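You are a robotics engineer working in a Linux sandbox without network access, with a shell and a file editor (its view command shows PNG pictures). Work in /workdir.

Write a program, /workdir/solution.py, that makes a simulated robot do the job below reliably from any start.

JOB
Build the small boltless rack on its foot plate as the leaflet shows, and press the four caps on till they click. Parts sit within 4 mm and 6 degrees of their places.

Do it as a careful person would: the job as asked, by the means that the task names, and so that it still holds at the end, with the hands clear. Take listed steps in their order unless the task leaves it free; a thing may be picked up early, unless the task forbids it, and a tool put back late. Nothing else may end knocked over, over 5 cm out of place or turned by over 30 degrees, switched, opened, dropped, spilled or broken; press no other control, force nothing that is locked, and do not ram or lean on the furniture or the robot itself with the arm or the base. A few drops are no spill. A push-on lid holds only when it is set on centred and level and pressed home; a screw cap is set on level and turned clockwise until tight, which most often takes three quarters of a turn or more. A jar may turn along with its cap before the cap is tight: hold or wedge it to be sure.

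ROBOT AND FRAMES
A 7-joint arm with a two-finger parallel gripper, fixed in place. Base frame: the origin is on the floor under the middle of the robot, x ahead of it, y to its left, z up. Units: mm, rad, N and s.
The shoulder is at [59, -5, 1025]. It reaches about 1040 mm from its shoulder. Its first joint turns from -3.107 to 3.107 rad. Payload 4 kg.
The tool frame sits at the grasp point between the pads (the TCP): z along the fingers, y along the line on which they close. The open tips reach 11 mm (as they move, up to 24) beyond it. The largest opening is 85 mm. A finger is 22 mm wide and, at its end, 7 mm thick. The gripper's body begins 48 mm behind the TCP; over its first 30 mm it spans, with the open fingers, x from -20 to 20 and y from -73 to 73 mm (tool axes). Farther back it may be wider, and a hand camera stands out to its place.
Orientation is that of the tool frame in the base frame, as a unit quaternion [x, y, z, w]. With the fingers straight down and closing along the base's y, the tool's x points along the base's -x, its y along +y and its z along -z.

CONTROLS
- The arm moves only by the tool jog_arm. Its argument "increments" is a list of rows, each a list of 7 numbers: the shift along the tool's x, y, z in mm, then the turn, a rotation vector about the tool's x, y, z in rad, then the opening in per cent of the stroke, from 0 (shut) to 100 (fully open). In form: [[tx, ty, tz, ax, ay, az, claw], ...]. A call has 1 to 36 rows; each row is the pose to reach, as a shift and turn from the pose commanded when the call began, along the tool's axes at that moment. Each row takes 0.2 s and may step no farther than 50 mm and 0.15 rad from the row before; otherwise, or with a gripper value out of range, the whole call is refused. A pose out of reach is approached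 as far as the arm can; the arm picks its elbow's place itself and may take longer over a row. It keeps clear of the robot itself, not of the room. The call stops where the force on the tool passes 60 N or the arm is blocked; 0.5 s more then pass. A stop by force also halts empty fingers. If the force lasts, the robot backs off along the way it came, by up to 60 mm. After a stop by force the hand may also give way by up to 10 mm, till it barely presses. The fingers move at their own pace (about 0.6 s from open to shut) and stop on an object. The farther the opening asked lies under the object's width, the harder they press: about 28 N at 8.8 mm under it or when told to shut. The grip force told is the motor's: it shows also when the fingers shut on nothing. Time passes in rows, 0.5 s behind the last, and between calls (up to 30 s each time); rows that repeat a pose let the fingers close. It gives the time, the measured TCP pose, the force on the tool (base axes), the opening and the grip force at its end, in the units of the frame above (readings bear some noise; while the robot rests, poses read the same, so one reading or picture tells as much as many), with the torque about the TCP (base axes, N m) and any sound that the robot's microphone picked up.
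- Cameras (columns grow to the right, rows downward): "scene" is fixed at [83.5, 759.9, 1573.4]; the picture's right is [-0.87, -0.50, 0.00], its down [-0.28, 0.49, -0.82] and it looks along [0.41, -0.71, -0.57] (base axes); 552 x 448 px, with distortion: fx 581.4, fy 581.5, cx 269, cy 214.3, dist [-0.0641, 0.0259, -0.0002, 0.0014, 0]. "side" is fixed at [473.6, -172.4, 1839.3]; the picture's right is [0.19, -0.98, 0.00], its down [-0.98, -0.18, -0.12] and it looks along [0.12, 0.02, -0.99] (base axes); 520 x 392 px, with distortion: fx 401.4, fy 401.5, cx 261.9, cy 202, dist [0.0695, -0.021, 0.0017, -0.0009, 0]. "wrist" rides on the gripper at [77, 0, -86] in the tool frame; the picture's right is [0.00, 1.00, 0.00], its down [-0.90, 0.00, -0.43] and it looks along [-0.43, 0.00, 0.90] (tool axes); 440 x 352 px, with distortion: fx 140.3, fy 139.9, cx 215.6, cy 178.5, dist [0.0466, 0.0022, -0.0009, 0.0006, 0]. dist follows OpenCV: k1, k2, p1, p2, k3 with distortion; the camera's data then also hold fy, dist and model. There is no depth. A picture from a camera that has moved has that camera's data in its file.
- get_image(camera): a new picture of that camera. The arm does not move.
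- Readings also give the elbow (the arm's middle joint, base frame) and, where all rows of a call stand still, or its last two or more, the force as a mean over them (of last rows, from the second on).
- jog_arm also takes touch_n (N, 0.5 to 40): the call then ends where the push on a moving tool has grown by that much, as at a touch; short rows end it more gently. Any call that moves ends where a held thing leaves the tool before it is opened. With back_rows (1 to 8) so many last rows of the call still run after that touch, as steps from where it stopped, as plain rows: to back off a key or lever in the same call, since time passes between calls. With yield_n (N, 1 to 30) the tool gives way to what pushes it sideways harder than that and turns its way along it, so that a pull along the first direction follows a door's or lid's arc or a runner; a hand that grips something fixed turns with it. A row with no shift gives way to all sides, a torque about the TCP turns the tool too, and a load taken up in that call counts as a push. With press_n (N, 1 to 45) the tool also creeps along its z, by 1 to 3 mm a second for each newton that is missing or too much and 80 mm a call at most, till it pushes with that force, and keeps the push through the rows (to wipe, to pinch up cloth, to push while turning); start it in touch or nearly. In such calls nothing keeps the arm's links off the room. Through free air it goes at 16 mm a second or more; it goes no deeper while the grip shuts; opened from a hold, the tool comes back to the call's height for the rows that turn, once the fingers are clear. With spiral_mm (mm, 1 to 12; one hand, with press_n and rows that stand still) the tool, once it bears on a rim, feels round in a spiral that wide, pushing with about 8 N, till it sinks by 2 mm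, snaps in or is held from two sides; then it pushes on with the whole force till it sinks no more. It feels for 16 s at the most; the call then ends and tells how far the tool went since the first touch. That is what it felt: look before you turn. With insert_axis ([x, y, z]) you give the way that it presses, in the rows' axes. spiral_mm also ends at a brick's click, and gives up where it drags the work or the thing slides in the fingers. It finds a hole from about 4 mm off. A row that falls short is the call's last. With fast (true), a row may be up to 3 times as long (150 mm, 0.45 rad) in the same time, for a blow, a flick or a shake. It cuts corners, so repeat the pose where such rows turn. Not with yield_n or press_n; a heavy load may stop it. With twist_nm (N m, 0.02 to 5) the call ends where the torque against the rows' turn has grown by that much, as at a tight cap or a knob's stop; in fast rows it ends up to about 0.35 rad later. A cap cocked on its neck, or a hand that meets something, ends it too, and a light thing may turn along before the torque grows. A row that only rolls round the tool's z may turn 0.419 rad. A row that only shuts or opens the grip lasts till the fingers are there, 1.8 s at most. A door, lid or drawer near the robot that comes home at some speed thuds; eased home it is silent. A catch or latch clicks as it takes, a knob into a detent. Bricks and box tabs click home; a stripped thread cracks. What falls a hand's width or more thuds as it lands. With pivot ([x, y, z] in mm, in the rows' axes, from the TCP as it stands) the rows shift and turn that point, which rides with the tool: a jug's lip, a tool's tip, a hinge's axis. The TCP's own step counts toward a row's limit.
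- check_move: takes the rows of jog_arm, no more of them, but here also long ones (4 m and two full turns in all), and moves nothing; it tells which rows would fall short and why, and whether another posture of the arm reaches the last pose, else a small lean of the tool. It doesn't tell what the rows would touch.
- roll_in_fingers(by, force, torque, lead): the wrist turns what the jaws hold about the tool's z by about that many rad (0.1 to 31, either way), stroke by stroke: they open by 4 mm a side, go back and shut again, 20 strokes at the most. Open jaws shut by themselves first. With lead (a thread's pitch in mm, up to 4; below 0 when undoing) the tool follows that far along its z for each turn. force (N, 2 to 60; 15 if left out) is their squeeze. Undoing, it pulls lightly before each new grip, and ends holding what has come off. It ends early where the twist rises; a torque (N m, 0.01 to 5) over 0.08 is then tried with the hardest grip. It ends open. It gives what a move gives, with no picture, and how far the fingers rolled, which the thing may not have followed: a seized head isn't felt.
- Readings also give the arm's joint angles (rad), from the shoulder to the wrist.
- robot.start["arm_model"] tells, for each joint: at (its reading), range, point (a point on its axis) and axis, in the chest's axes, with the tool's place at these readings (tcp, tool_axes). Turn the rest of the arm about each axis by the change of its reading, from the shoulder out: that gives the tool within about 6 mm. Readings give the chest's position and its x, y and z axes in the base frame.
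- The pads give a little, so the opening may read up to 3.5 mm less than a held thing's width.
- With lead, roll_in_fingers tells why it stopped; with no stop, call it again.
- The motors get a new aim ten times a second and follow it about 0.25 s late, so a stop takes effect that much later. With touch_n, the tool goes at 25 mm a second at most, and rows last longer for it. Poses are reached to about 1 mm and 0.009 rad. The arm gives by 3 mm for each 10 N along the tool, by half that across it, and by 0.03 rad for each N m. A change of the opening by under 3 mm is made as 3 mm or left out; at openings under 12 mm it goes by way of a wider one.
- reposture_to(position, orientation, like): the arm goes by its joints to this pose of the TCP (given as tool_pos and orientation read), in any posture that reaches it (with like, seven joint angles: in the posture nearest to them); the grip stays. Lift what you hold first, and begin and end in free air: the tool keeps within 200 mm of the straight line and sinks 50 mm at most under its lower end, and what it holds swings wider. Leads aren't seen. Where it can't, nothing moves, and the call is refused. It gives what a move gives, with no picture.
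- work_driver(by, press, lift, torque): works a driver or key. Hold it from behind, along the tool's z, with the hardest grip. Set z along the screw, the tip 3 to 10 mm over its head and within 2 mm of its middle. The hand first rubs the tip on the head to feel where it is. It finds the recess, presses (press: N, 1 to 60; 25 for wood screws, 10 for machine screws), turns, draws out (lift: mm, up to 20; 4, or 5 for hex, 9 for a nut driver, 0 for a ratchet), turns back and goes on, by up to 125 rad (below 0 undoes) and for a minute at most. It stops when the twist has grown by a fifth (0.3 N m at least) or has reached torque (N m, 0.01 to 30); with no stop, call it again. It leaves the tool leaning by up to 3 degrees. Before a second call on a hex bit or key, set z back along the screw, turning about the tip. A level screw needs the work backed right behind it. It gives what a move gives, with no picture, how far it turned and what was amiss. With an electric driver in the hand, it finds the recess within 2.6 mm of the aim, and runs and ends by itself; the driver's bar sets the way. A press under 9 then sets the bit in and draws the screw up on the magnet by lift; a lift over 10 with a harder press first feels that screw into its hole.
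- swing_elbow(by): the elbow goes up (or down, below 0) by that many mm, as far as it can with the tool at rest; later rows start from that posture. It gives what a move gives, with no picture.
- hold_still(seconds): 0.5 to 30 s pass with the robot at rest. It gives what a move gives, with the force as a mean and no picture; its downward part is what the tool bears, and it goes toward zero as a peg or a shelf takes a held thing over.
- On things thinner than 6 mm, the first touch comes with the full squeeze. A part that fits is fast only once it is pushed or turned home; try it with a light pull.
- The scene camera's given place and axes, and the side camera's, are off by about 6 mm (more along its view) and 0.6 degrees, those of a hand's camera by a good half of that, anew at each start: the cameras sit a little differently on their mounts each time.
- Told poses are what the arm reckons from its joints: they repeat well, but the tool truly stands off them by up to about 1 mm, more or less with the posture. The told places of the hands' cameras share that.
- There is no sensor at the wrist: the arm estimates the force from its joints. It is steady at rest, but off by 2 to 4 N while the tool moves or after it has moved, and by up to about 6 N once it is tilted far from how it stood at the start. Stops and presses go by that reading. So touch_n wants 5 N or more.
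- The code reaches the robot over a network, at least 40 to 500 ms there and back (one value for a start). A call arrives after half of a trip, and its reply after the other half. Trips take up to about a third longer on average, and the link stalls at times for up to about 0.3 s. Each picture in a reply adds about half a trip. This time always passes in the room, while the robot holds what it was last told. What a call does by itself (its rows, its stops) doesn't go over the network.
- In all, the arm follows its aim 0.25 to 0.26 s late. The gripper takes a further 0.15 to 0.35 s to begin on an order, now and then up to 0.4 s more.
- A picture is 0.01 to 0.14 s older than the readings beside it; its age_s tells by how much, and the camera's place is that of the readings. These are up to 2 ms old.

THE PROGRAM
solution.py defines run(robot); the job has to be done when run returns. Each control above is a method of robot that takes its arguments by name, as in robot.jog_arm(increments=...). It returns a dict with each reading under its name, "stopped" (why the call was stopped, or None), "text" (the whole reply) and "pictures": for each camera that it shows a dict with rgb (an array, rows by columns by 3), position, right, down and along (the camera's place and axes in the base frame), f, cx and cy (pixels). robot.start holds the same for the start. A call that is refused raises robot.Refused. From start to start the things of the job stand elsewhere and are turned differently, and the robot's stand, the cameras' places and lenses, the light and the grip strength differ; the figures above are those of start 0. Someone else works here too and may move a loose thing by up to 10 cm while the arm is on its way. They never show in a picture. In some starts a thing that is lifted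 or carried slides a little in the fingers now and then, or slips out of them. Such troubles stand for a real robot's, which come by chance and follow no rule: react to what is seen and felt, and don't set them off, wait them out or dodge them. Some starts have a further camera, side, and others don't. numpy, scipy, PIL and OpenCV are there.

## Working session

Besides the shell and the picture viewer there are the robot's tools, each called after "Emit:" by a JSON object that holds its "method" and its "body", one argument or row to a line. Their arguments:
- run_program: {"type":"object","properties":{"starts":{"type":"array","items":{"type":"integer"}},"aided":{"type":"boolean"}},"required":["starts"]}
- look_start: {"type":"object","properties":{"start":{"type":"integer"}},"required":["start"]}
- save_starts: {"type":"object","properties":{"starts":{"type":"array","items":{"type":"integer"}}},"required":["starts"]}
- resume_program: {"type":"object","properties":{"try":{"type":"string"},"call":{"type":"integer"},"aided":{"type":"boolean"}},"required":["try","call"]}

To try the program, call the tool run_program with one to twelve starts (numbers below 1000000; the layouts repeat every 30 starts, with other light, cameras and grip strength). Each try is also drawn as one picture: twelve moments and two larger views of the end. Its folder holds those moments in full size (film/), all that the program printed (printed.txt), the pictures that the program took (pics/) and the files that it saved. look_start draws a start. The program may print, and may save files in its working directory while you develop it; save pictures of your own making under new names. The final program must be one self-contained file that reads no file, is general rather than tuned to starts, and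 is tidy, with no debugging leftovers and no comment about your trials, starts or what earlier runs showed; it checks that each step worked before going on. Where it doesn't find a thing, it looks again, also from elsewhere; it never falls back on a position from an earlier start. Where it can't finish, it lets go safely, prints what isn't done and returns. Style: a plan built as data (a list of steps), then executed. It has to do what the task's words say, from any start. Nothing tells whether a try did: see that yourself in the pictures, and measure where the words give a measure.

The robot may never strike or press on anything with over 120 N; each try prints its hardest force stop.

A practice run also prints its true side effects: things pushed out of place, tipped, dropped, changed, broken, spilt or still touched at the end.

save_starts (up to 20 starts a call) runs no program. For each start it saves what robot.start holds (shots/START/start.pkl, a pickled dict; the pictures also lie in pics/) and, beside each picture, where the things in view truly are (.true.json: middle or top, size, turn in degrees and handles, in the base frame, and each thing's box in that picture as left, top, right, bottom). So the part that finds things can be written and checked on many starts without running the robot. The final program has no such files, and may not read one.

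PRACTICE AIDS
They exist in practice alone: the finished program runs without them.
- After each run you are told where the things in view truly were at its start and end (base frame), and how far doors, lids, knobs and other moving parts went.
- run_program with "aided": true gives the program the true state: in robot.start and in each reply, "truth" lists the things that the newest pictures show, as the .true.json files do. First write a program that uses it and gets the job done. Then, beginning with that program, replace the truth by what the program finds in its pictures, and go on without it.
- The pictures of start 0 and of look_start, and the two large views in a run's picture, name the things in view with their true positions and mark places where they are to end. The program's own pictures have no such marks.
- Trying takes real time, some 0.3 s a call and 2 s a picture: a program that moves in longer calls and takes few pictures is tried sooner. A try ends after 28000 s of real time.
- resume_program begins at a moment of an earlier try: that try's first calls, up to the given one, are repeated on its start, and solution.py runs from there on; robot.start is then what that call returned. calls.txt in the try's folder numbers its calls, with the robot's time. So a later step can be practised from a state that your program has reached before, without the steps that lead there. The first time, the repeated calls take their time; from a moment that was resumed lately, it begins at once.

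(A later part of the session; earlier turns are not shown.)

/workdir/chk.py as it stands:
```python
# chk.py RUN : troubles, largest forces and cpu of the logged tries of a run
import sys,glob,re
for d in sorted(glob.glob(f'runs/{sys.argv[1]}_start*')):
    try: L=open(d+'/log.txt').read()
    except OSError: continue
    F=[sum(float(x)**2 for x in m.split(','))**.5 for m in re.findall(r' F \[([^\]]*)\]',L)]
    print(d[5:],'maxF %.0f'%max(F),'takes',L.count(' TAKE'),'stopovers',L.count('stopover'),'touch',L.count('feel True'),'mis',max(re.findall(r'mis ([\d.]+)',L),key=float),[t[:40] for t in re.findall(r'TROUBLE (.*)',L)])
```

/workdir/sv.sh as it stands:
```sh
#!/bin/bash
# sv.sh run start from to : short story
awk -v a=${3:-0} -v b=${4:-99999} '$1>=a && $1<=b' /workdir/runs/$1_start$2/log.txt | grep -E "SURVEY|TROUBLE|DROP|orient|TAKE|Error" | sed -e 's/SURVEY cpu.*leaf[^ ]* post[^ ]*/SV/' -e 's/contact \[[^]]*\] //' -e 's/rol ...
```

Emit:
{"method": "run_program", "body": {
  "starts": [177,184,185,186,187,188,189,190,191,192,193,194]
}}

```text
start 177: the program ran to its end; ended at 773 s after 296 calls; force stops 0; side effects: none; picture: runs/030_start177/film.png
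truly, at the start (base frame, mm): rack foot plate middle [736.0, -172.0, 761.0], turned 97.0 degrees; rack post middle [566.0, 108.0, 820.0], turned -64.0 degrees; rack post middle [874.0, -133.0, 820.0], turned 115.0 degrees; rack post middle [655.0, 38.0, 820.0], turned -83.0 degrees; rack post middle [773.0, 229.0, 820.0], turned -171.0 degrees; rack beam middle [588.0, -479.0, 752.0], turned -104.0 degrees; rack beam middle [553.0, -203.0, 752.0], turned -76.0 degrees; rack deck middle [795.0, -479.0, 758.0], turned 25.0 degrees; post cap middle [701.0, 27.0, 748.0], turned 61.0 degrees; post cap middle [634.0, 121.0, 748.0], turned 165.0 degrees; post cap middle [561.0, -20.0, 748.0], turned -165.0 degrees; post cap middle [596.0, 196.0, 748.0], turned -2.0 degrees
truly, at the end (base frame, mm): rack foot plate middle [736.0, -172.0, 761.0], turned 97.0 degrees; rack post middle [691.0, -299.0, 832.0], turned -83.0 degrees; rack post middle [809.0, -284.0, 832.0], turned 97.0 degrees; rack post middle [782.0, -47.0, 832.0], turned -83.0 degrees; rack post middle [662.0, -61.0, 832.0], turned 97.0 degrees; rack beam middle [795.0, -165.0, 863.0], turned -83.0 degrees; rack beam middle [677.0, -180.0, 863.0], turned -83.0 degrees; rack deck middle [737.0, -172.0, 885.0], turned 97.0 degrees; post cap middle [691.0, -298.0, 908.0], turned 97.0 degrees; post cap middle [809.0, -284.0, 908.0], turned 97.0 degrees; post cap middle [663.0, -61.0, 909.0], turned -173.0 degrees; post cap middle [782.0, -47.0, 908.0], turned -84.0 degrees
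The rack is built and its four caps have clicked home.

start 184: the program ran to its end; ended at 1125 s after 418 calls; force stops 0; side effects: none; picture: runs/030_start184/film.png
truly, at the start (base frame, mm): rack foot plate middle [550.0, -132.0, 761.0], turned -96.0 degrees; rack post middle [572.0, 298.0, 820.0], turned -82.0 degrees; rack post middle [720.0, -212.0, 820.0], turned 118.0 degrees; rack post middle [418.0, 27.0, 820.0], turned 116.0 degrees; rack post middle [465.0, 277.0, 820.0], turned 158.0 degrees; rack beam middle [532.0, -511.0, 752.0], turned -98.0 degrees; rack beam middle [412.0, -339.0, 752.0], turned -90.0 degrees; rack deck middle [754.0, -554.0, 758.0], turned 117.0 degrees; post cap middle [807.0, 222.0, 748.0], turned 53.0 degrees; post cap middle [724.0, 271.0, 748.0], turned -41.0 degrees; post cap middle [558.0, 169.0, 748.0], turned -70.0 degrees; post cap middle [484.0, 86.0, 748.0], turned 180.0 degrees; post holder middle [673.0, 130.0, 760.0], turned -90.0 degrees
truly, at the end (base frame, mm): rack foot plate middle [550.0, -132.0, 761.0], turned -96.0 degrees; rack post middle [597.0, -258.0, 832.0], turned -96.0 degrees; rack post middle [503.0, -7.0, 832.0], turned -96.0 degrees; rack post middle [478.0, -245.0, 832.0], turned 84.0 degrees; rack post middle [623.0, -19.0, 832.0], turned 84.0 degrees; rack beam middle [491.0, -126.0, 863.0], turned -96.0 degrees; rack beam middle [609.0, -139.0, 863.0], turned -96.0 degrees; rack deck middle [550.0, -132.0, 885.0], turned -96.0 degrees; post cap middle [503.0, -7.0, 908.0], turned 84.0 degrees; post cap middle [478.0, -244.0, 908.0], turned -96.0 degrees; post cap middle [597.0, -258.0, 908.0], turned -96.0 degrees; post cap middle [623.0, -19.0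, 909.0], turned 173.0 degrees
lay the deck on: the deck does not sit at its place
hook in beam 2: no loose beam was found
The rack is built and its four caps have clicked home.

start 185: the program ran to its end; ended at 1313 s after 432 calls; force stops 0; side effects: none; picture: runs/030_start185/film.png
truly, at the start (base frame, mm): rack foot plate middle [470.0, -101.0, 761.0], turned -90.0 degrees; rack post middle [591.0, 1.0, 820.0], turned -61.0 degrees; rack post middle [579.0, 219.0, 820.0], turned -150.0 degrees; rack post middle [790.0, 7.0, 750.0], turned -16.0 degrees; rack post middle [594.0, 135.0, 820.0], turned -176.0 degrees; rack beam middle [507.0, -399.0, 752.0], turned -88.0 degrees; rack beam middle [425.0, -434.0, 752.0], turned -93.0 degrees; rack deck middle [620.0, -420.0, 758.0], turned -89.0 degrees; post cap middle [489.0, 364.0, 748.0], turned 32.0 degrees; post cap middle [674.0, -26.0, 748.0], turned 62.0 degrees; post cap middle [720.0, -96.0, 748.0], turned -42.0 degrees; post cap middle [825.0, 116.0, 748.0], turned -43.0 degrees
truly, at the end (base frame, mm): rack foot plate middle [470.0, -101.0, 761.0], turned -90.0 degrees; rack post middle [410.0, -221.0, 832.0], turned -90.0 degrees; rack post middle [530.0, 18.0, 832.0], turned -90.0 degrees; rack post middle [410.0, 18.0, 832.0], turned 90.0 degrees; rack post middle [530.0, -221.0, 832.0], turned 90.0 degrees; rack beam middle [411.0, -102.0, 863.0], turned -90.0 degrees; rack beam middle [530.0, -101.0, 863.0], turned -90.0 degrees; rack deck middle [471.0, -101.0, 885.0], turned -90.0 degrees; post cap middle [530.0, -221.0, 908.0], turned 0.0 degrees; post cap middle [530.0, 18.0, 909.0], turned 90.0 degrees; post cap middle [410.0, -221.0, 908.0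], turned 1.0 degrees; post cap middle [410.0, 18.0, 908.0], turned 90.0 degrees
stand post 1: the part fell out of the fingers
stand post 4: the post does not sit at its place
The rack is built and its four caps have clicked home.

start 186: the program ran to its end; ended at 785 s after 306 calls; force stops 0; side effects: none; picture: runs/030_start186/film.png
truly, at the start (base frame, mm): rack foot plate middle [683.0, -100.0, 761.0], turned -90.0 degrees; rack post middle [674.0, 76.0, 820.0], turned -27.0 degrees; rack post middle [567.0, -93.0, 820.0], turned 71.0 degrees; rack post middle [700.0, 300.0, 820.0], turned -96.0 degrees; rack post middle [660.0, 158.0, 820.0], turned 153.0 degrees; rack beam middle [616.0, -442.0, 752.0], turned -89.0 degrees; rack beam middle [580.0, -429.0, 752.0], turned 87.0 degrees; rack deck middle [770.0, -425.0, 758.0], turned -131.0 degrees; post cap middle [575.0, 203.0, 748.0], turned -175.0 degrees; post cap middle [584.0, 145.0, 748.0], turned 18.0 degrees; post cap middle [525.0, -15.0, 748.0], turned -142.0 degrees; post cap middle [821.0, -180.0, 748.0], turned 136.0 degrees; post holder middle [773.0, 180.0, 760.0], turned -90.0 degrees
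truly, at the end (base frame, mm): rack foot plate middle [683.0, -100.0, 761.0], turned -90.0 degrees; rack post middle [623.0, 20.0, 832.0], turned -90.0 degrees; rack post middle [743.0, -220.0, 832.0], turned 90.0 degrees; rack post middle [743.0, 20.0, 832.0], turned -90.0 degrees; rack post middle [623.0, -220.0, 832.0], turned 90.0 degrees; rack beam middle [743.0, -100.0, 863.0], turned -90.0 degrees; rack beam middle [624.0, -100.0, 863.0], turned 90.0 degrees; rack deck middle [684.0, -101.0, 885.0], turned -90.0 degrees; post cap middle [743.0, 19.0, 908.0], turned 90.0 degrees; post cap middle [623.0, -219.0, 908.0], turned 0.0 degrees; post cap middle [623.0, 19.0, 908.0], turned -90.0 degrees; post cap middle [743.0, -220.0, 908.0], turned 180.0 degrees
The rack is built and its four caps have clicked home.

start 187: the program ran to its end; ended at 763 s after 293 calls; force stops 0; side effects: none; picture: runs/030_start187/film.png
truly, at the start (base frame, mm): rack foot plate middle [578.0, -253.0, 761.0], turned -91.0 degrees; rack post middle [777.0, 100.0, 820.0], turned -39.0 degrees; rack post middle [587.0, -3.0, 820.0], turned 132.0 degrees; rack post middle [577.0, 115.0, 820.0], turned -23.0 degrees; rack post middle [758.0, -24.0, 820.0], turned 75.0 degrees; rack beam middle [400.0, -416.0, 752.0], turned -92.0 degrees; rack beam middle [500.0, -526.0, 752.0], turned -94.0 degrees; rack deck middle [655.0, -585.0, 758.0], turned -118.0 degrees; post cap middle [536.0, -31.0, 748.0], turned 102.0 degrees; post cap middle [740.0, -143.0, 748.0], turned -132.0 degrees; post cap middle [640.0, 140.0, 748.0], turned 11.0 degrees; post cap middle [573.0, 36.0, 748.0], turned 35.0 degrees; post holder middle [685.0, -14.0, 760.0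], turned -92.0 degrees
truly, at the end (base frame, mm): rack foot plate middle [578.0, -253.0, 761.0], turned -91.0 degrees; rack post middle [520.0, -132.0, 832.0], turned 89.0 degrees; rack post middle [640.0, -134.0, 832.0], turned 89.0 degrees; rack post middle [516.0, -371.0, 832.0], turned -91.0 degrees; rack post middle [636.0, -374.0, 832.0], turned 89.0 degrees; rack beam middle [638.0, -254.0, 863.0], turned -91.0 degrees; rack beam middle [518.0, -252.0, 863.0], turned -91.0 degrees; rack deck middle [579.0, -253.0, 885.0], turned -91.0 degrees; post cap middle [520.0, -132.0, 908.0], turned 90.0 degrees; post cap middle [636.0, -373.0, 908.0], turned 179.0 degrees; post cap middle [640.0, -135.0, 908.0], turned -1.0 degrees; post cap middle [516.0, -371.0, 908.0], turned -1.0 degrees; post holder middle [685.0, -14.0, 760.0], turned -92.0 degrees
The rack is built and its four caps have clicked home.

start 188: the program ran to its end; ended at 818 s after 305 calls; force stops 0; side effects: none; picture: runs/030_start188/film.png
truly, at the start (base frame, mm): rack foot plate middle [604.0, -120.0, 761.0], turned 178.0 degrees; rack post middle [713.0, 141.0, 820.0], turned -26.0 degrees; rack post middle [700.0, 52.0, 820.0], turned -47.0 degrees; rack post middle [562.0, 219.0, 820.0], turned -92.0 degrees; rack post middle [629.0, 323.0, 820.0], turned -146.0 degrees; rack beam middle [566.0, -345.0, 752.0], turned -75.0 degrees; rack beam middle [498.0, -350.0, 752.0], turned -95.0 degrees; rack deck middle [752.0, -418.0, 758.0], turned -92.0 degrees; post cap middle [505.0, 118.0, 748.0], turned -96.0 degrees; post cap middle [532.0, 33.0, 748.0], turned -35.0 degrees; post cap middle [524.0, 311.0, 748.0], turned -163.0 degrees; post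 cap middle [501.0, 224.0, 748.0], turned -65.0 degrees
truly, at the end (base frame, mm): rack foot plate middle [604.0, -120.0, 761.0], turned 178.0 degrees; rack post middle [487.0, -55.0, 832.0], turned 177.0 degrees; rack post middle [726.0, -65.0, 832.0], turned 178.0 degrees; rack post middle [722.0, -185.0, 832.0], turned -2.0 degrees; rack post middle [483.0, -175.0, 832.0], turned 178.0 degrees; rack beam middle [602.0, -181.0, 863.0], turned -2.0 degrees; rack beam middle [606.0, -60.0, 863.0], turned -2.0 degrees; rack deck middle [604.0, -121.0, 885.0], turned 178.0 degrees; post cap middle [484.0, -175.0, 908.0], turned -92.0 degrees; post cap middle [488.0, -55.0, 909.0], turned -92.0 degrees; post cap middle [722.0, -185.0, 908.0], turned 88.0 degrees; post cap middle [726.0, -65.0, 908.0], turned 178.0 degrees
The rack is built and its four caps have clicked home.

start 189: the program ran to its end; ended at 887 s after 336 calls; force stops 0; side effects: none; picture: runs/030_start189/film.png
truly, at the start (base frame, mm): rack foot plate middle [732.0, -188.0, 761.0], turned 97.0 degrees; rack post middle [806.0, 37.0, 820.0], turned -41.0 degrees; rack post middle [606.0, 306.0, 820.0], turned -31.0 degrees; rack post middle [521.0, -102.0, 820.0], turned 91.0 degrees; rack post middle [622.0, 218.0, 820.0], turned 151.0 degrees; rack beam middle [622.0, -510.0, 752.0], turned -94.0 degrees; rack beam middle [513.0, -389.0, 752.0], turned 105.0 degrees; rack deck middle [731.0, -518.0, 758.0], turned 89.0 degrees; post cap middle [693.0, 10.0, 748.0], turned 89.0 degrees; post cap middle [503.0, -3.0, 748.0], turned 146.0 degrees; post cap middle [491.0, -174.0, 748.0], turned -58.0 degrees; post cap middle [587.0, -268.0, 748.0], turned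 169.0 degrees
truly, at the end (base frame, mm): rack foot plate middle [732.0, -188.0, 761.0], turned 97.0 degrees; rack post middle [806.0, -299.0, 832.0], turned -83.0 degrees; rack post middle [776.0, -61.0, 832.0], turned -83.0 degrees; rack post middle [657.0, -77.0, 832.0], turned 97.0 degrees; rack post middle [688.0, -314.0, 832.0], turned 97.0 degrees; rack beam middle [791.0, -180.0, 863.0], turned -83.0 degrees; rack beam middle [673.0, -196.0, 863.0], turned 98.0 degrees; rack deck middle [732.0, -188.0, 885.0], turned 98.0 degrees; post cap middle [806.0, -299.0, 908.0], turned -172.0 degrees; post cap middle [657.0, -78.0, 908.0], turned 97.0 degrees; post cap middle [688.0, -314.0, 908.0], turned -83.0 degrees; post cap middle [776.0, -61.0, 908.0], turned -83.0 degrees
set cap 3 on: the cap is not where it was
The rack is built and its four caps have clicked home.

start 190: the program ran to its end; ended at 783 s after 302 calls; force stops 0; side effects: none; picture: runs/030_start190/film.png
truly, at the start (base frame, mm): rack foot plate middle [646.0, -146.0, 761.0], turned -92.0 degrees; rack post middle [808.0, 118.0, 820.0], turned -100.0 degrees; rack post middle [545.0, 311.0, 820.0], turned 77.0 degrees; rack post middle [561.0, 85.0, 820.0], turned 97.0 degrees; rack post middle [778.0, -73.0, 820.0], turned -86.0 degrees; rack beam middle [580.0, -497.0, 752.0], turned -87.0 degrees; rack beam middle [498.0, -346.0, 752.0], turned 90.0 degrees; rack deck middle [726.0, -567.0, 758.0], turned 70.0 degrees; post cap middle [505.0, -16.0, 748.0], turned -125.0 degrees; post cap middle [512.0, -70.0, 748.0], turned -160.0 degrees; post cap middle [500.0, 161.0, 748.0], turned -166.0 degrees; post cap middle [606.0, 65.0, 748.0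], turned 91.0 degrees
truly, at the end (base frame, mm): rack foot plate middle [646.0, -146.0, 761.0], turned -92.0 degrees; rack post middle [591.0, -24.0, 832.0], turned 88.0 degrees; rack post middle [582.0, -263.0, 832.0], turned 88.0 degrees; rack post middle [711.0, -29.0, 832.0], turned 88.0 degrees; rack post middle [702.0, -268.0, 832.0], turned -92.0 degrees; rack beam middle [587.0, -144.0, 863.0], turned -92.0 degrees; rack beam middle [706.0, -148.0, 863.0], turned -92.0 degrees; rack deck middle [646.0, -145.0, 885.0], turned 88.0 degrees; post cap middle [582.0, -262.0, 909.0], turned 178.0 degrees; post cap middle [591.0, -24.0, 908.0], turned -92.0 degrees; post cap middle [702.0, -268.0, 908.0], turned -92.0 degrees; post cap middle [711.0, -29.0, 909.0], turned 88.0 degrees
The rack is built and its four caps have clicked home.

start 191: the program ran to its end; ended at 840 s after 323 calls; force stops 0; side effects: none; picture: runs/030_start191/film.png
truly, at the start (base frame, mm): rack foot plate middle [700.0, -184.0, 761.0], turned 83.0 degrees; rack post middle [793.0, 107.0, 836.0], turned -77.0 degrees; rack post middle [520.0, -37.0, 820.0], turned 99.0 degrees; rack post middle [626.0, -5.0, 756.0], turned -123.0 degrees; rack post middle [571.0, 156.0, 820.0], turned 142.0 degrees; rack beam middle [474.0, -558.0, 752.0], turned -86.0 degrees; rack beam middle [513.0, -510.0, 752.0], turned -92.0 degrees; rack deck middle [670.0, -522.0, 758.0], turned 20.0 degrees; post cap middle [486.0, -133.0, 748.0], turned 113.0 degrees; post cap middle [553.0, 33.0, 748.0], turned -173.0 degrees; post cap middle [857.0, 127.0, 748.0], turned 132.0 degrees; post cap middle [544.0, -157.0, 748.0], turned 24.0 degrees
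truly, at the end (base frame, mm): rack foot plate middle [700.0, -184.0, 761.0], turned 83.0 degrees; rack post middle [746.0, -310.0, 832.0], turned -97.0 degrees; rack post middle [626.0, -295.0, 832.0], turned 83.0 degrees; rack post middle [655.0, -58.0, 832.0], turned 83.0 degrees; rack post middle [775.0, -73.0, 832.0], turned 83.0 degrees; rack beam middle [760.0, -191.0, 863.0], turned -97.0 degrees; rack beam middle [641.0, -176.0, 863.0], turned -97.0 degrees; rack deck middle [700.0, -184.0, 885.0], turned 83.0 degrees; post cap middle [626.0, -294.0, 908.0], turned 172.0 degrees; post cap middle [746.0, -310.0, 908.0], turned -97.0 degrees; post cap middle [656.0, -58.0, 909.0], turned 83.0 degrees; post cap middle [775.0, -72.0, 909.0], turned 83.0 degrees
The rack is built and its four caps have clicked home.

start 192: the program ran to its end; ended at 842 s after 312 calls; force stops 0; side effects: none; picture: runs/030_start192/film.png
truly, at the start (base frame, mm): rack foot plate middle [488.0, -216.0, 761.0], turned -109.0 degrees; rack post middle [353.0, 38.0, 820.0], turned 128.0 degrees; rack post middle [679.0, -251.0, 820.0], turned 55.0 degrees; rack post middle [489.0, -4.0, 820.0], turned -108.0 degrees; rack post middle [701.0, 13.0, 756.0], turned -177.0 degrees; rack beam middle [475.0, -507.0, 752.0], turned -85.0 degrees; rack beam middle [402.0, -543.0, 752.0], turned -79.0 degrees; rack deck middle [635.0, -585.0, 758.0], turned -27.0 degrees; post cap middle [745.0, 145.0, 748.0], turned -51.0 degrees; post cap middle [420.0, 47.0, 748.0], turned -128.0 degrees; post cap middle [645.0, -46.0, 748.0], turned 92.0 degrees; post cap middle [611.0, 188.0, 748.0], turned -95.0 degrees; post holder middle [558.0, 56.0, 760.0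], turned -87.0 degrees; rack leaflet middle [889.0, -147.0, 873.0], turned -86.0 degrees
truly, at the end (base frame, mm): rack foot plate middle [488.0, -216.0, 761.0], turned -109.0 degrees; rack post middle [392.0, -309.0, 832.0], turned 71.0 degrees; rack post middle [583.0, -122.0, 832.0], turned 71.0 degrees; rack post middle [506.0, -349.0, 832.0], turned -109.0 degrees; rack post middle [470.0, -83.0, 832.0], turned 71.0 degrees; rack beam middle [431.0, -196.0, 863.0], turned -109.0 degrees; rack beam middle [544.0, -236.0, 863.0], turned -109.0 degrees; rack deck middle [488.0, -216.0, 885.0], turned -109.0 degrees; post cap middle [393.0, -309.0, 909.0], turned -109.0 degrees; post cap middle [470.0, -83.0, 908.0], turned 161.0 degrees; post cap middle [506.0, -349.0, 908.0], turned 71.0 degrees; post cap middle [583.0, -122.0, 909.0], turned -109.0 degrees; post holder middle [558.0, 56.0, 760.0], turned -87.0 degrees
The rack is built and its four caps have clicked home.

start 193: the program ran to its end; ended at 1070 s after 375 calls; force stops 0; side effects: none; picture: runs/030_start193/film.png
truly, at the start (base frame, mm): rack foot plate middle [621.0, -87.0, 761.0], turned -81.0 degrees; rack post middle [463.0, 127.0, 820.0], turned -133.0 degrees; rack post middle [590.0, 251.0, 750.0], turned 103.0 degrees; rack post middle [519.0, 332.0, 820.0], turned -161.0 degrees; rack post middle [763.0, 164.0, 820.0], turned -179.0 degrees; rack beam middle [534.0, -420.0, 752.0], turned -103.0 degrees; rack beam middle [467.0, -321.0, 752.0], turned -89.0 degrees; rack deck middle [670.0, -390.0, 758.0], turned -101.0 degrees; post cap middle [808.0, 159.0, 748.0], turned 133.0 degrees; post cap middle [697.0, 297.0, 748.0], turned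 -85.0 degrees; post cap middle [578.0, 201.0, 748.0], turned 115.0 degrees; post cap middle [459.0, -145.0, 748.0], turned 174.0 degrees; post holder middle [673.0, 179.0, 760.0], turned -90.0 degrees
truly, at the end (base frame, mm): rack foot plate middle [621.0, -87.0, 761.0], turned -81.0 degrees; rack post middle [699.0, -196.0, 832.0], turned -81.0 degrees; rack post middle [543.0, 22.0, 832.0], turned 99.0 degrees; rack post middle [662.0, 40.0, 832.0], turned 99.0 degrees; rack post middle [581.0, -215.0, 832.0], turned 99.0 degrees; rack beam middle [563.0, -97.0, 863.0], turned -81.0 degrees; rack beam middle [681.0, -78.0, 863.0], turned -81.0 degrees; rack deck middle [622.0, -88.0, 885.0], turned -81.0 degrees; post cap middle [543.0, 21.0, 908.0], turned 9.0 degrees; post cap middle [699.0, -196.0, 908.0], turned -81.0 degrees; post cap middle [662.0, 40.0, 908.0], turned 99.0 degrees; post cap middle [580.0, -214.0, 909.0], turned -80.0 degrees
stand post 4: the post is not where it was
The rack is built and its four caps have clicked home.

start 194: the program ran to its end; ended at 749 s after 293 calls; force stops 0; side effects: none; picture: runs/030_start194/film.png
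truly, at the start (base frame, mm): rack foot plate middle [629.0, -117.0, 761.0], turned 1.0 degrees; rack post middle [466.0, 228.0, 820.0], turned 35.0 degrees; rack post middle [534.0, 314.0, 820.0], turned -4.0 degrees; rack post middle [477.0, 50.0, 820.0], turned -139.0 degrees; rack post middle [562.0, 16.0, 820.0], turned -67.0 degrees; rack beam middle [495.0, -383.0, 752.0], turned 88.0 degrees; rack beam middle [409.0, -540.0, 752.0], turned 93.0 degrees; rack deck middle [717.0, -471.0, 758.0], turned 150.0 degrees; post cap middle [418.0, 42.0, 748.0], turned -55.0 degrees; post cap middle [691.0, 36.0, 748.0], turned -2.0 degrees; post cap middle [532.0, 23.0, 748.0], turned -89.0 degrees; post cap middle [801.0, 206.0, 748.0], turned 68.0 degrees; post holder middle [673.0, 130.0, 760.0], turned -90.0 degrees
truly, at the end (base frame, mm): rack foot plate middle [629.0, -117.0, 761.0], turned 1.0 degrees; rack post middle [508.0, -60.0, 832.0], turned 1.0 degrees; rack post middle [750.0, -175.0, 832.0], turned 1.0 degrees; rack post middle [511.0, -180.0, 832.0], turned -179.0 degrees; rack post middle [747.0, -55.0, 832.0], turned 1.0 degrees; rack beam middle [627.0, -57.0, 863.0], turned -179.0 degrees; rack beam middle [631.0, -178.0, 863.0], turned -179.0 degrees; rack deck middle [629.0, -117.0, 885.0], turned -179.0 degrees; post cap middle [508.0, -60.0, 908.0], turned -89.0 degrees; post cap middle [750.0, -175.0, 908.0], turned 2.0 degrees; post cap middle [511.0, -180.0, 908.0], turned -89.0 degrees; post cap middle [746.0, -54.0, 909.0], turned 92.0 degrees
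The rack is built and its four caps have clicked home.
```

```bash
cd /workdir; cp -r src src_030; python chk.py 030 2>&1 | tail -15; ./sv.sh 030 184 300 1000 260; awk '$1>=400 && $1<=640' runs/030_start184/log.txt | grep -v PIC | grep -v jog | cut -c1-190 | head -40
```

```text
030_start177 maxF 35 takes 11 stopovers 0 touch 5 mis 1.2 []
030_start184 maxF 34 takes 13 stopovers 1 touch 16 mis 2.2 ['the deck does not sit at its place', 'no loose beam was found']
030_start185 maxF 35 takes 15 stopovers 3 touch 19 mis 2.4 ['the part fell out of the fingers', 'the post does not sit at its place']
030_start186 maxF 34 takes 12 stopovers 1 touch 12 mis 1.7 []
030_start187 maxF 34 takes 11 stopovers 0 touch 9 mis 1.1 []
030_start188 maxF 35 takes 11 stopovers 0 touch 10 mis 2.4 []
030_start189 maxF 34 takes 12 stopovers 0 touch 10 mis 1.7 ['the cap is not where it was']
030_start190 maxF 35 takes 11 stopovers 0 touch 13 mis 1.0 []
030_start191 maxF 35 takes 11 stopovers 0 touch 16 mis 1.4 []
030_start192 maxF 34 takes 12 stopovers 1 touch 14 mis 2.0 []
030_start193 maxF 34 takes 14 stopovers 3 touch 14 mis 1.5 ['the post is not where it was']
030_start194 maxF 35 takes 11 stopovers 0 touch 13 mis 1.9 []
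 301.9 TAKE [ 412,-337, 752.] close 1 lean 0/0 final
 350.9 TAKE [ 532,-509, 752.] close 1 lean 11/11 final
 399.9 TAKE [ 754,-551, 758.] close 0 lean 22/23 roll 0.16 final
 467.2 TROUBLE the deck does not sit at its place
 612.5 SV deck[546,-129,889]t3 beam[610,-138,862] post[502,-5,832] post[477,-244,831] post[596,-256,830] post[622,-17,831] cap[723,272,748] cap[806,223,748] cap[483,88,748] cap[557,170,748]
 612.5 TAKE [ 546,-129, 889.] close 0 lean 3/0 stopover [520,360,740.]
 665.9 TROUBLE no loose beam was found
 749.3 SV deck[520,361,758] beam[610,-138,862] post[502,-5,832] post[477,-244,831] post[596,-256,830] post[622,-18,831] cap[723,272,748] cap[807,223,748] cap[483,88,748] cap[558,170,748] beam[490,-125,864]
 749.3 TAKE [520,361,758.] close 0 lean 0/0 final
 804.6 TAKE [558,170,748.] close 1 lean 0/0 final
 845.3 TAKE [483, 88,748.] close 0 lean 11/11 final
 880.5 TAKE [723,272,748.] close 1 lean 11/11 final
 921.6 TAKE [807,223,748.] close 1 lean 22/22 final
 421.9   confirm deck [-1.5, -0.6, 0.0] [0.1, -0.1, -0.1] [  0.6    0.95 230.05   0.04] -
 425.9   feel False left [0.3, 0.0, -0.8] [-0.1, -0.3, 0.1]
 445.9   held deck pre - fit [0.5, 0.1, -3.8] [0.1, 0.3, 0.0] [  0.53   0.91 162.95   0.01] post -
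 445.9   rack foot [0.5, -0.2] q0.84/65 ; beam [0.1, -0.2] q0.77/81 ; beam [0.5, -0.2] q0.00/0 ; post [0.1, 0.1] q0.60/91 ; post [0.2, -0.0] q0.67/8 ; post [0.5, -0.2] q0.62/12 ; post [0.4, 
 448.2   held deck pre - fit [0.6, 0.0, 0.0] [0.0, -0.1, -0.1] [  0.33   0.9  150.59   0.01] post -
 448.2   rack foot [-0.2, 0.0] q0.82/65 ; beam [-0.2, -0.3] q0.80/81 ; beam [-0.2, 0.1] q0.00/0 ; post [-0.2, -0.1] q0.66/86 ; post [-0.7, 0.1] q0.70/7 ; post [-0.0, -0.1] q0.54/14 ; post [0
 456.0   feel True left [0.4, 0.8, 5.4] [0.5, -0.5, 0.2]
 467.2   rack foot [0.3, 0.2] q0.74/76 ; deck [-0.9, 0.3] q0.50/369 ; beam [0.3, 0.1] q0.00/0 ; beam [0.3, 0.2] q0.00/0 ; post [-0.1, 0.6] q0.96/108 ; post [0.3, -0.0] q0.70/78 ; post [0.0, 
 467.2 TROUBLE the deck does not sit at its place
 467.2 RECOVER None 12.9
 612.5 SURVEY cpu 20 cam [-0.74  3.33  6.18] [-0.38  0.04  0.13] foot[550,-131,760] leaf[932,-100,837] post[673,132,760] deck[546,-129,889]t3 beam[610,-138,862] post[502,-5,832] post[477,-24
 612.5  TAKE [ 546. -129.  889.] contact [ 0.  0. 24.] close 0 lean 3/0 roll 0.00 open 25.0 stopover [520. 360. 740.]
 637.1   confirm deck [0.5, -0.6, -0.0] [-0.0, -0.0, 0.1] [  0.83   0.98 174.96   0.  ] -
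```

```bash
cd /workdir; for n in 185 189 193; do echo == $n; ./sv.sh 030 $n 0 2000 150 | grep -B2 -A2 TROUBLE; done
```

```text
== 185
 157.9 SV deck[621,-420,758] beam[507,-399,752] beam[425,-434,752] post[791,6,750]t89 post[591,1,820] post[580,219,820] post[594,135,820] cap[826,115,
 157.9 TAKE [591, 1,820.] close 0 lean 0/0 final
 200.4 TROUBLE the part fell out of the fingers
 325.7 SV deck[621,-419,758] beam[507,-399,752] beam[425,-434,752] post[791,6,750]t89 post[580,219,820] post[594,135,820] cap[826,115,748] cap[490,363
 325.7 TAKE [594,135,820.] close 0 lean 0/0 final
--
 600.8 TAKE [791, 6,750.] close 0 lean 23/23 stopover [ 660,-280, 750.]
 641.0 TAKE [ 660,-200, 750.] close 0 lean 45/45 final
 693.7 TROUBLE the post does not sit at its place
 786.5 SV deck[621,-420,758] beam[507,-400,752] beam[426,-435,752] post[410,19,832] post[530,19,832] post[530,-221,831] cap[826,115,748] cap[490,363,7
 786.5 TAKE [ 426,-435, 752.] close 1 lean 0/0 final
== 189
 488.5 TAKE [ 588,-269, 748.] close 0 lean 11/11 final
 532.5 TAKE [ 492,-176, 748.] close 0 lean 23/23 final
 541.5 TROUBLE the cap is not where it was
 628.2 orient cap [ 560,-198, 748.] up 1.0 0.0/-26.7
 652.5 orient cap [ 560,-198, 748.] up 1.0 0.0/-38.2
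== 193
 271.9 TAKE [764,165,820.] close 1 lean 11/11 final
 320.1 TAKE [591,253,749.] close 0 lean 0/0 stopover [480,509,750.]
 333.5 TROUBLE the post is not where it was
 451.8 SV deck[671,-390,758] beam[534,-420,751] beam[467,-321,751] post[581,-215,832] post[700,-196,832] post[663,41,832] cap[459,-144,748] cap[698,29
 451.8 TAKE [554,322,750.] close 0 lean 0/0 stopover [480,509,750.]
```

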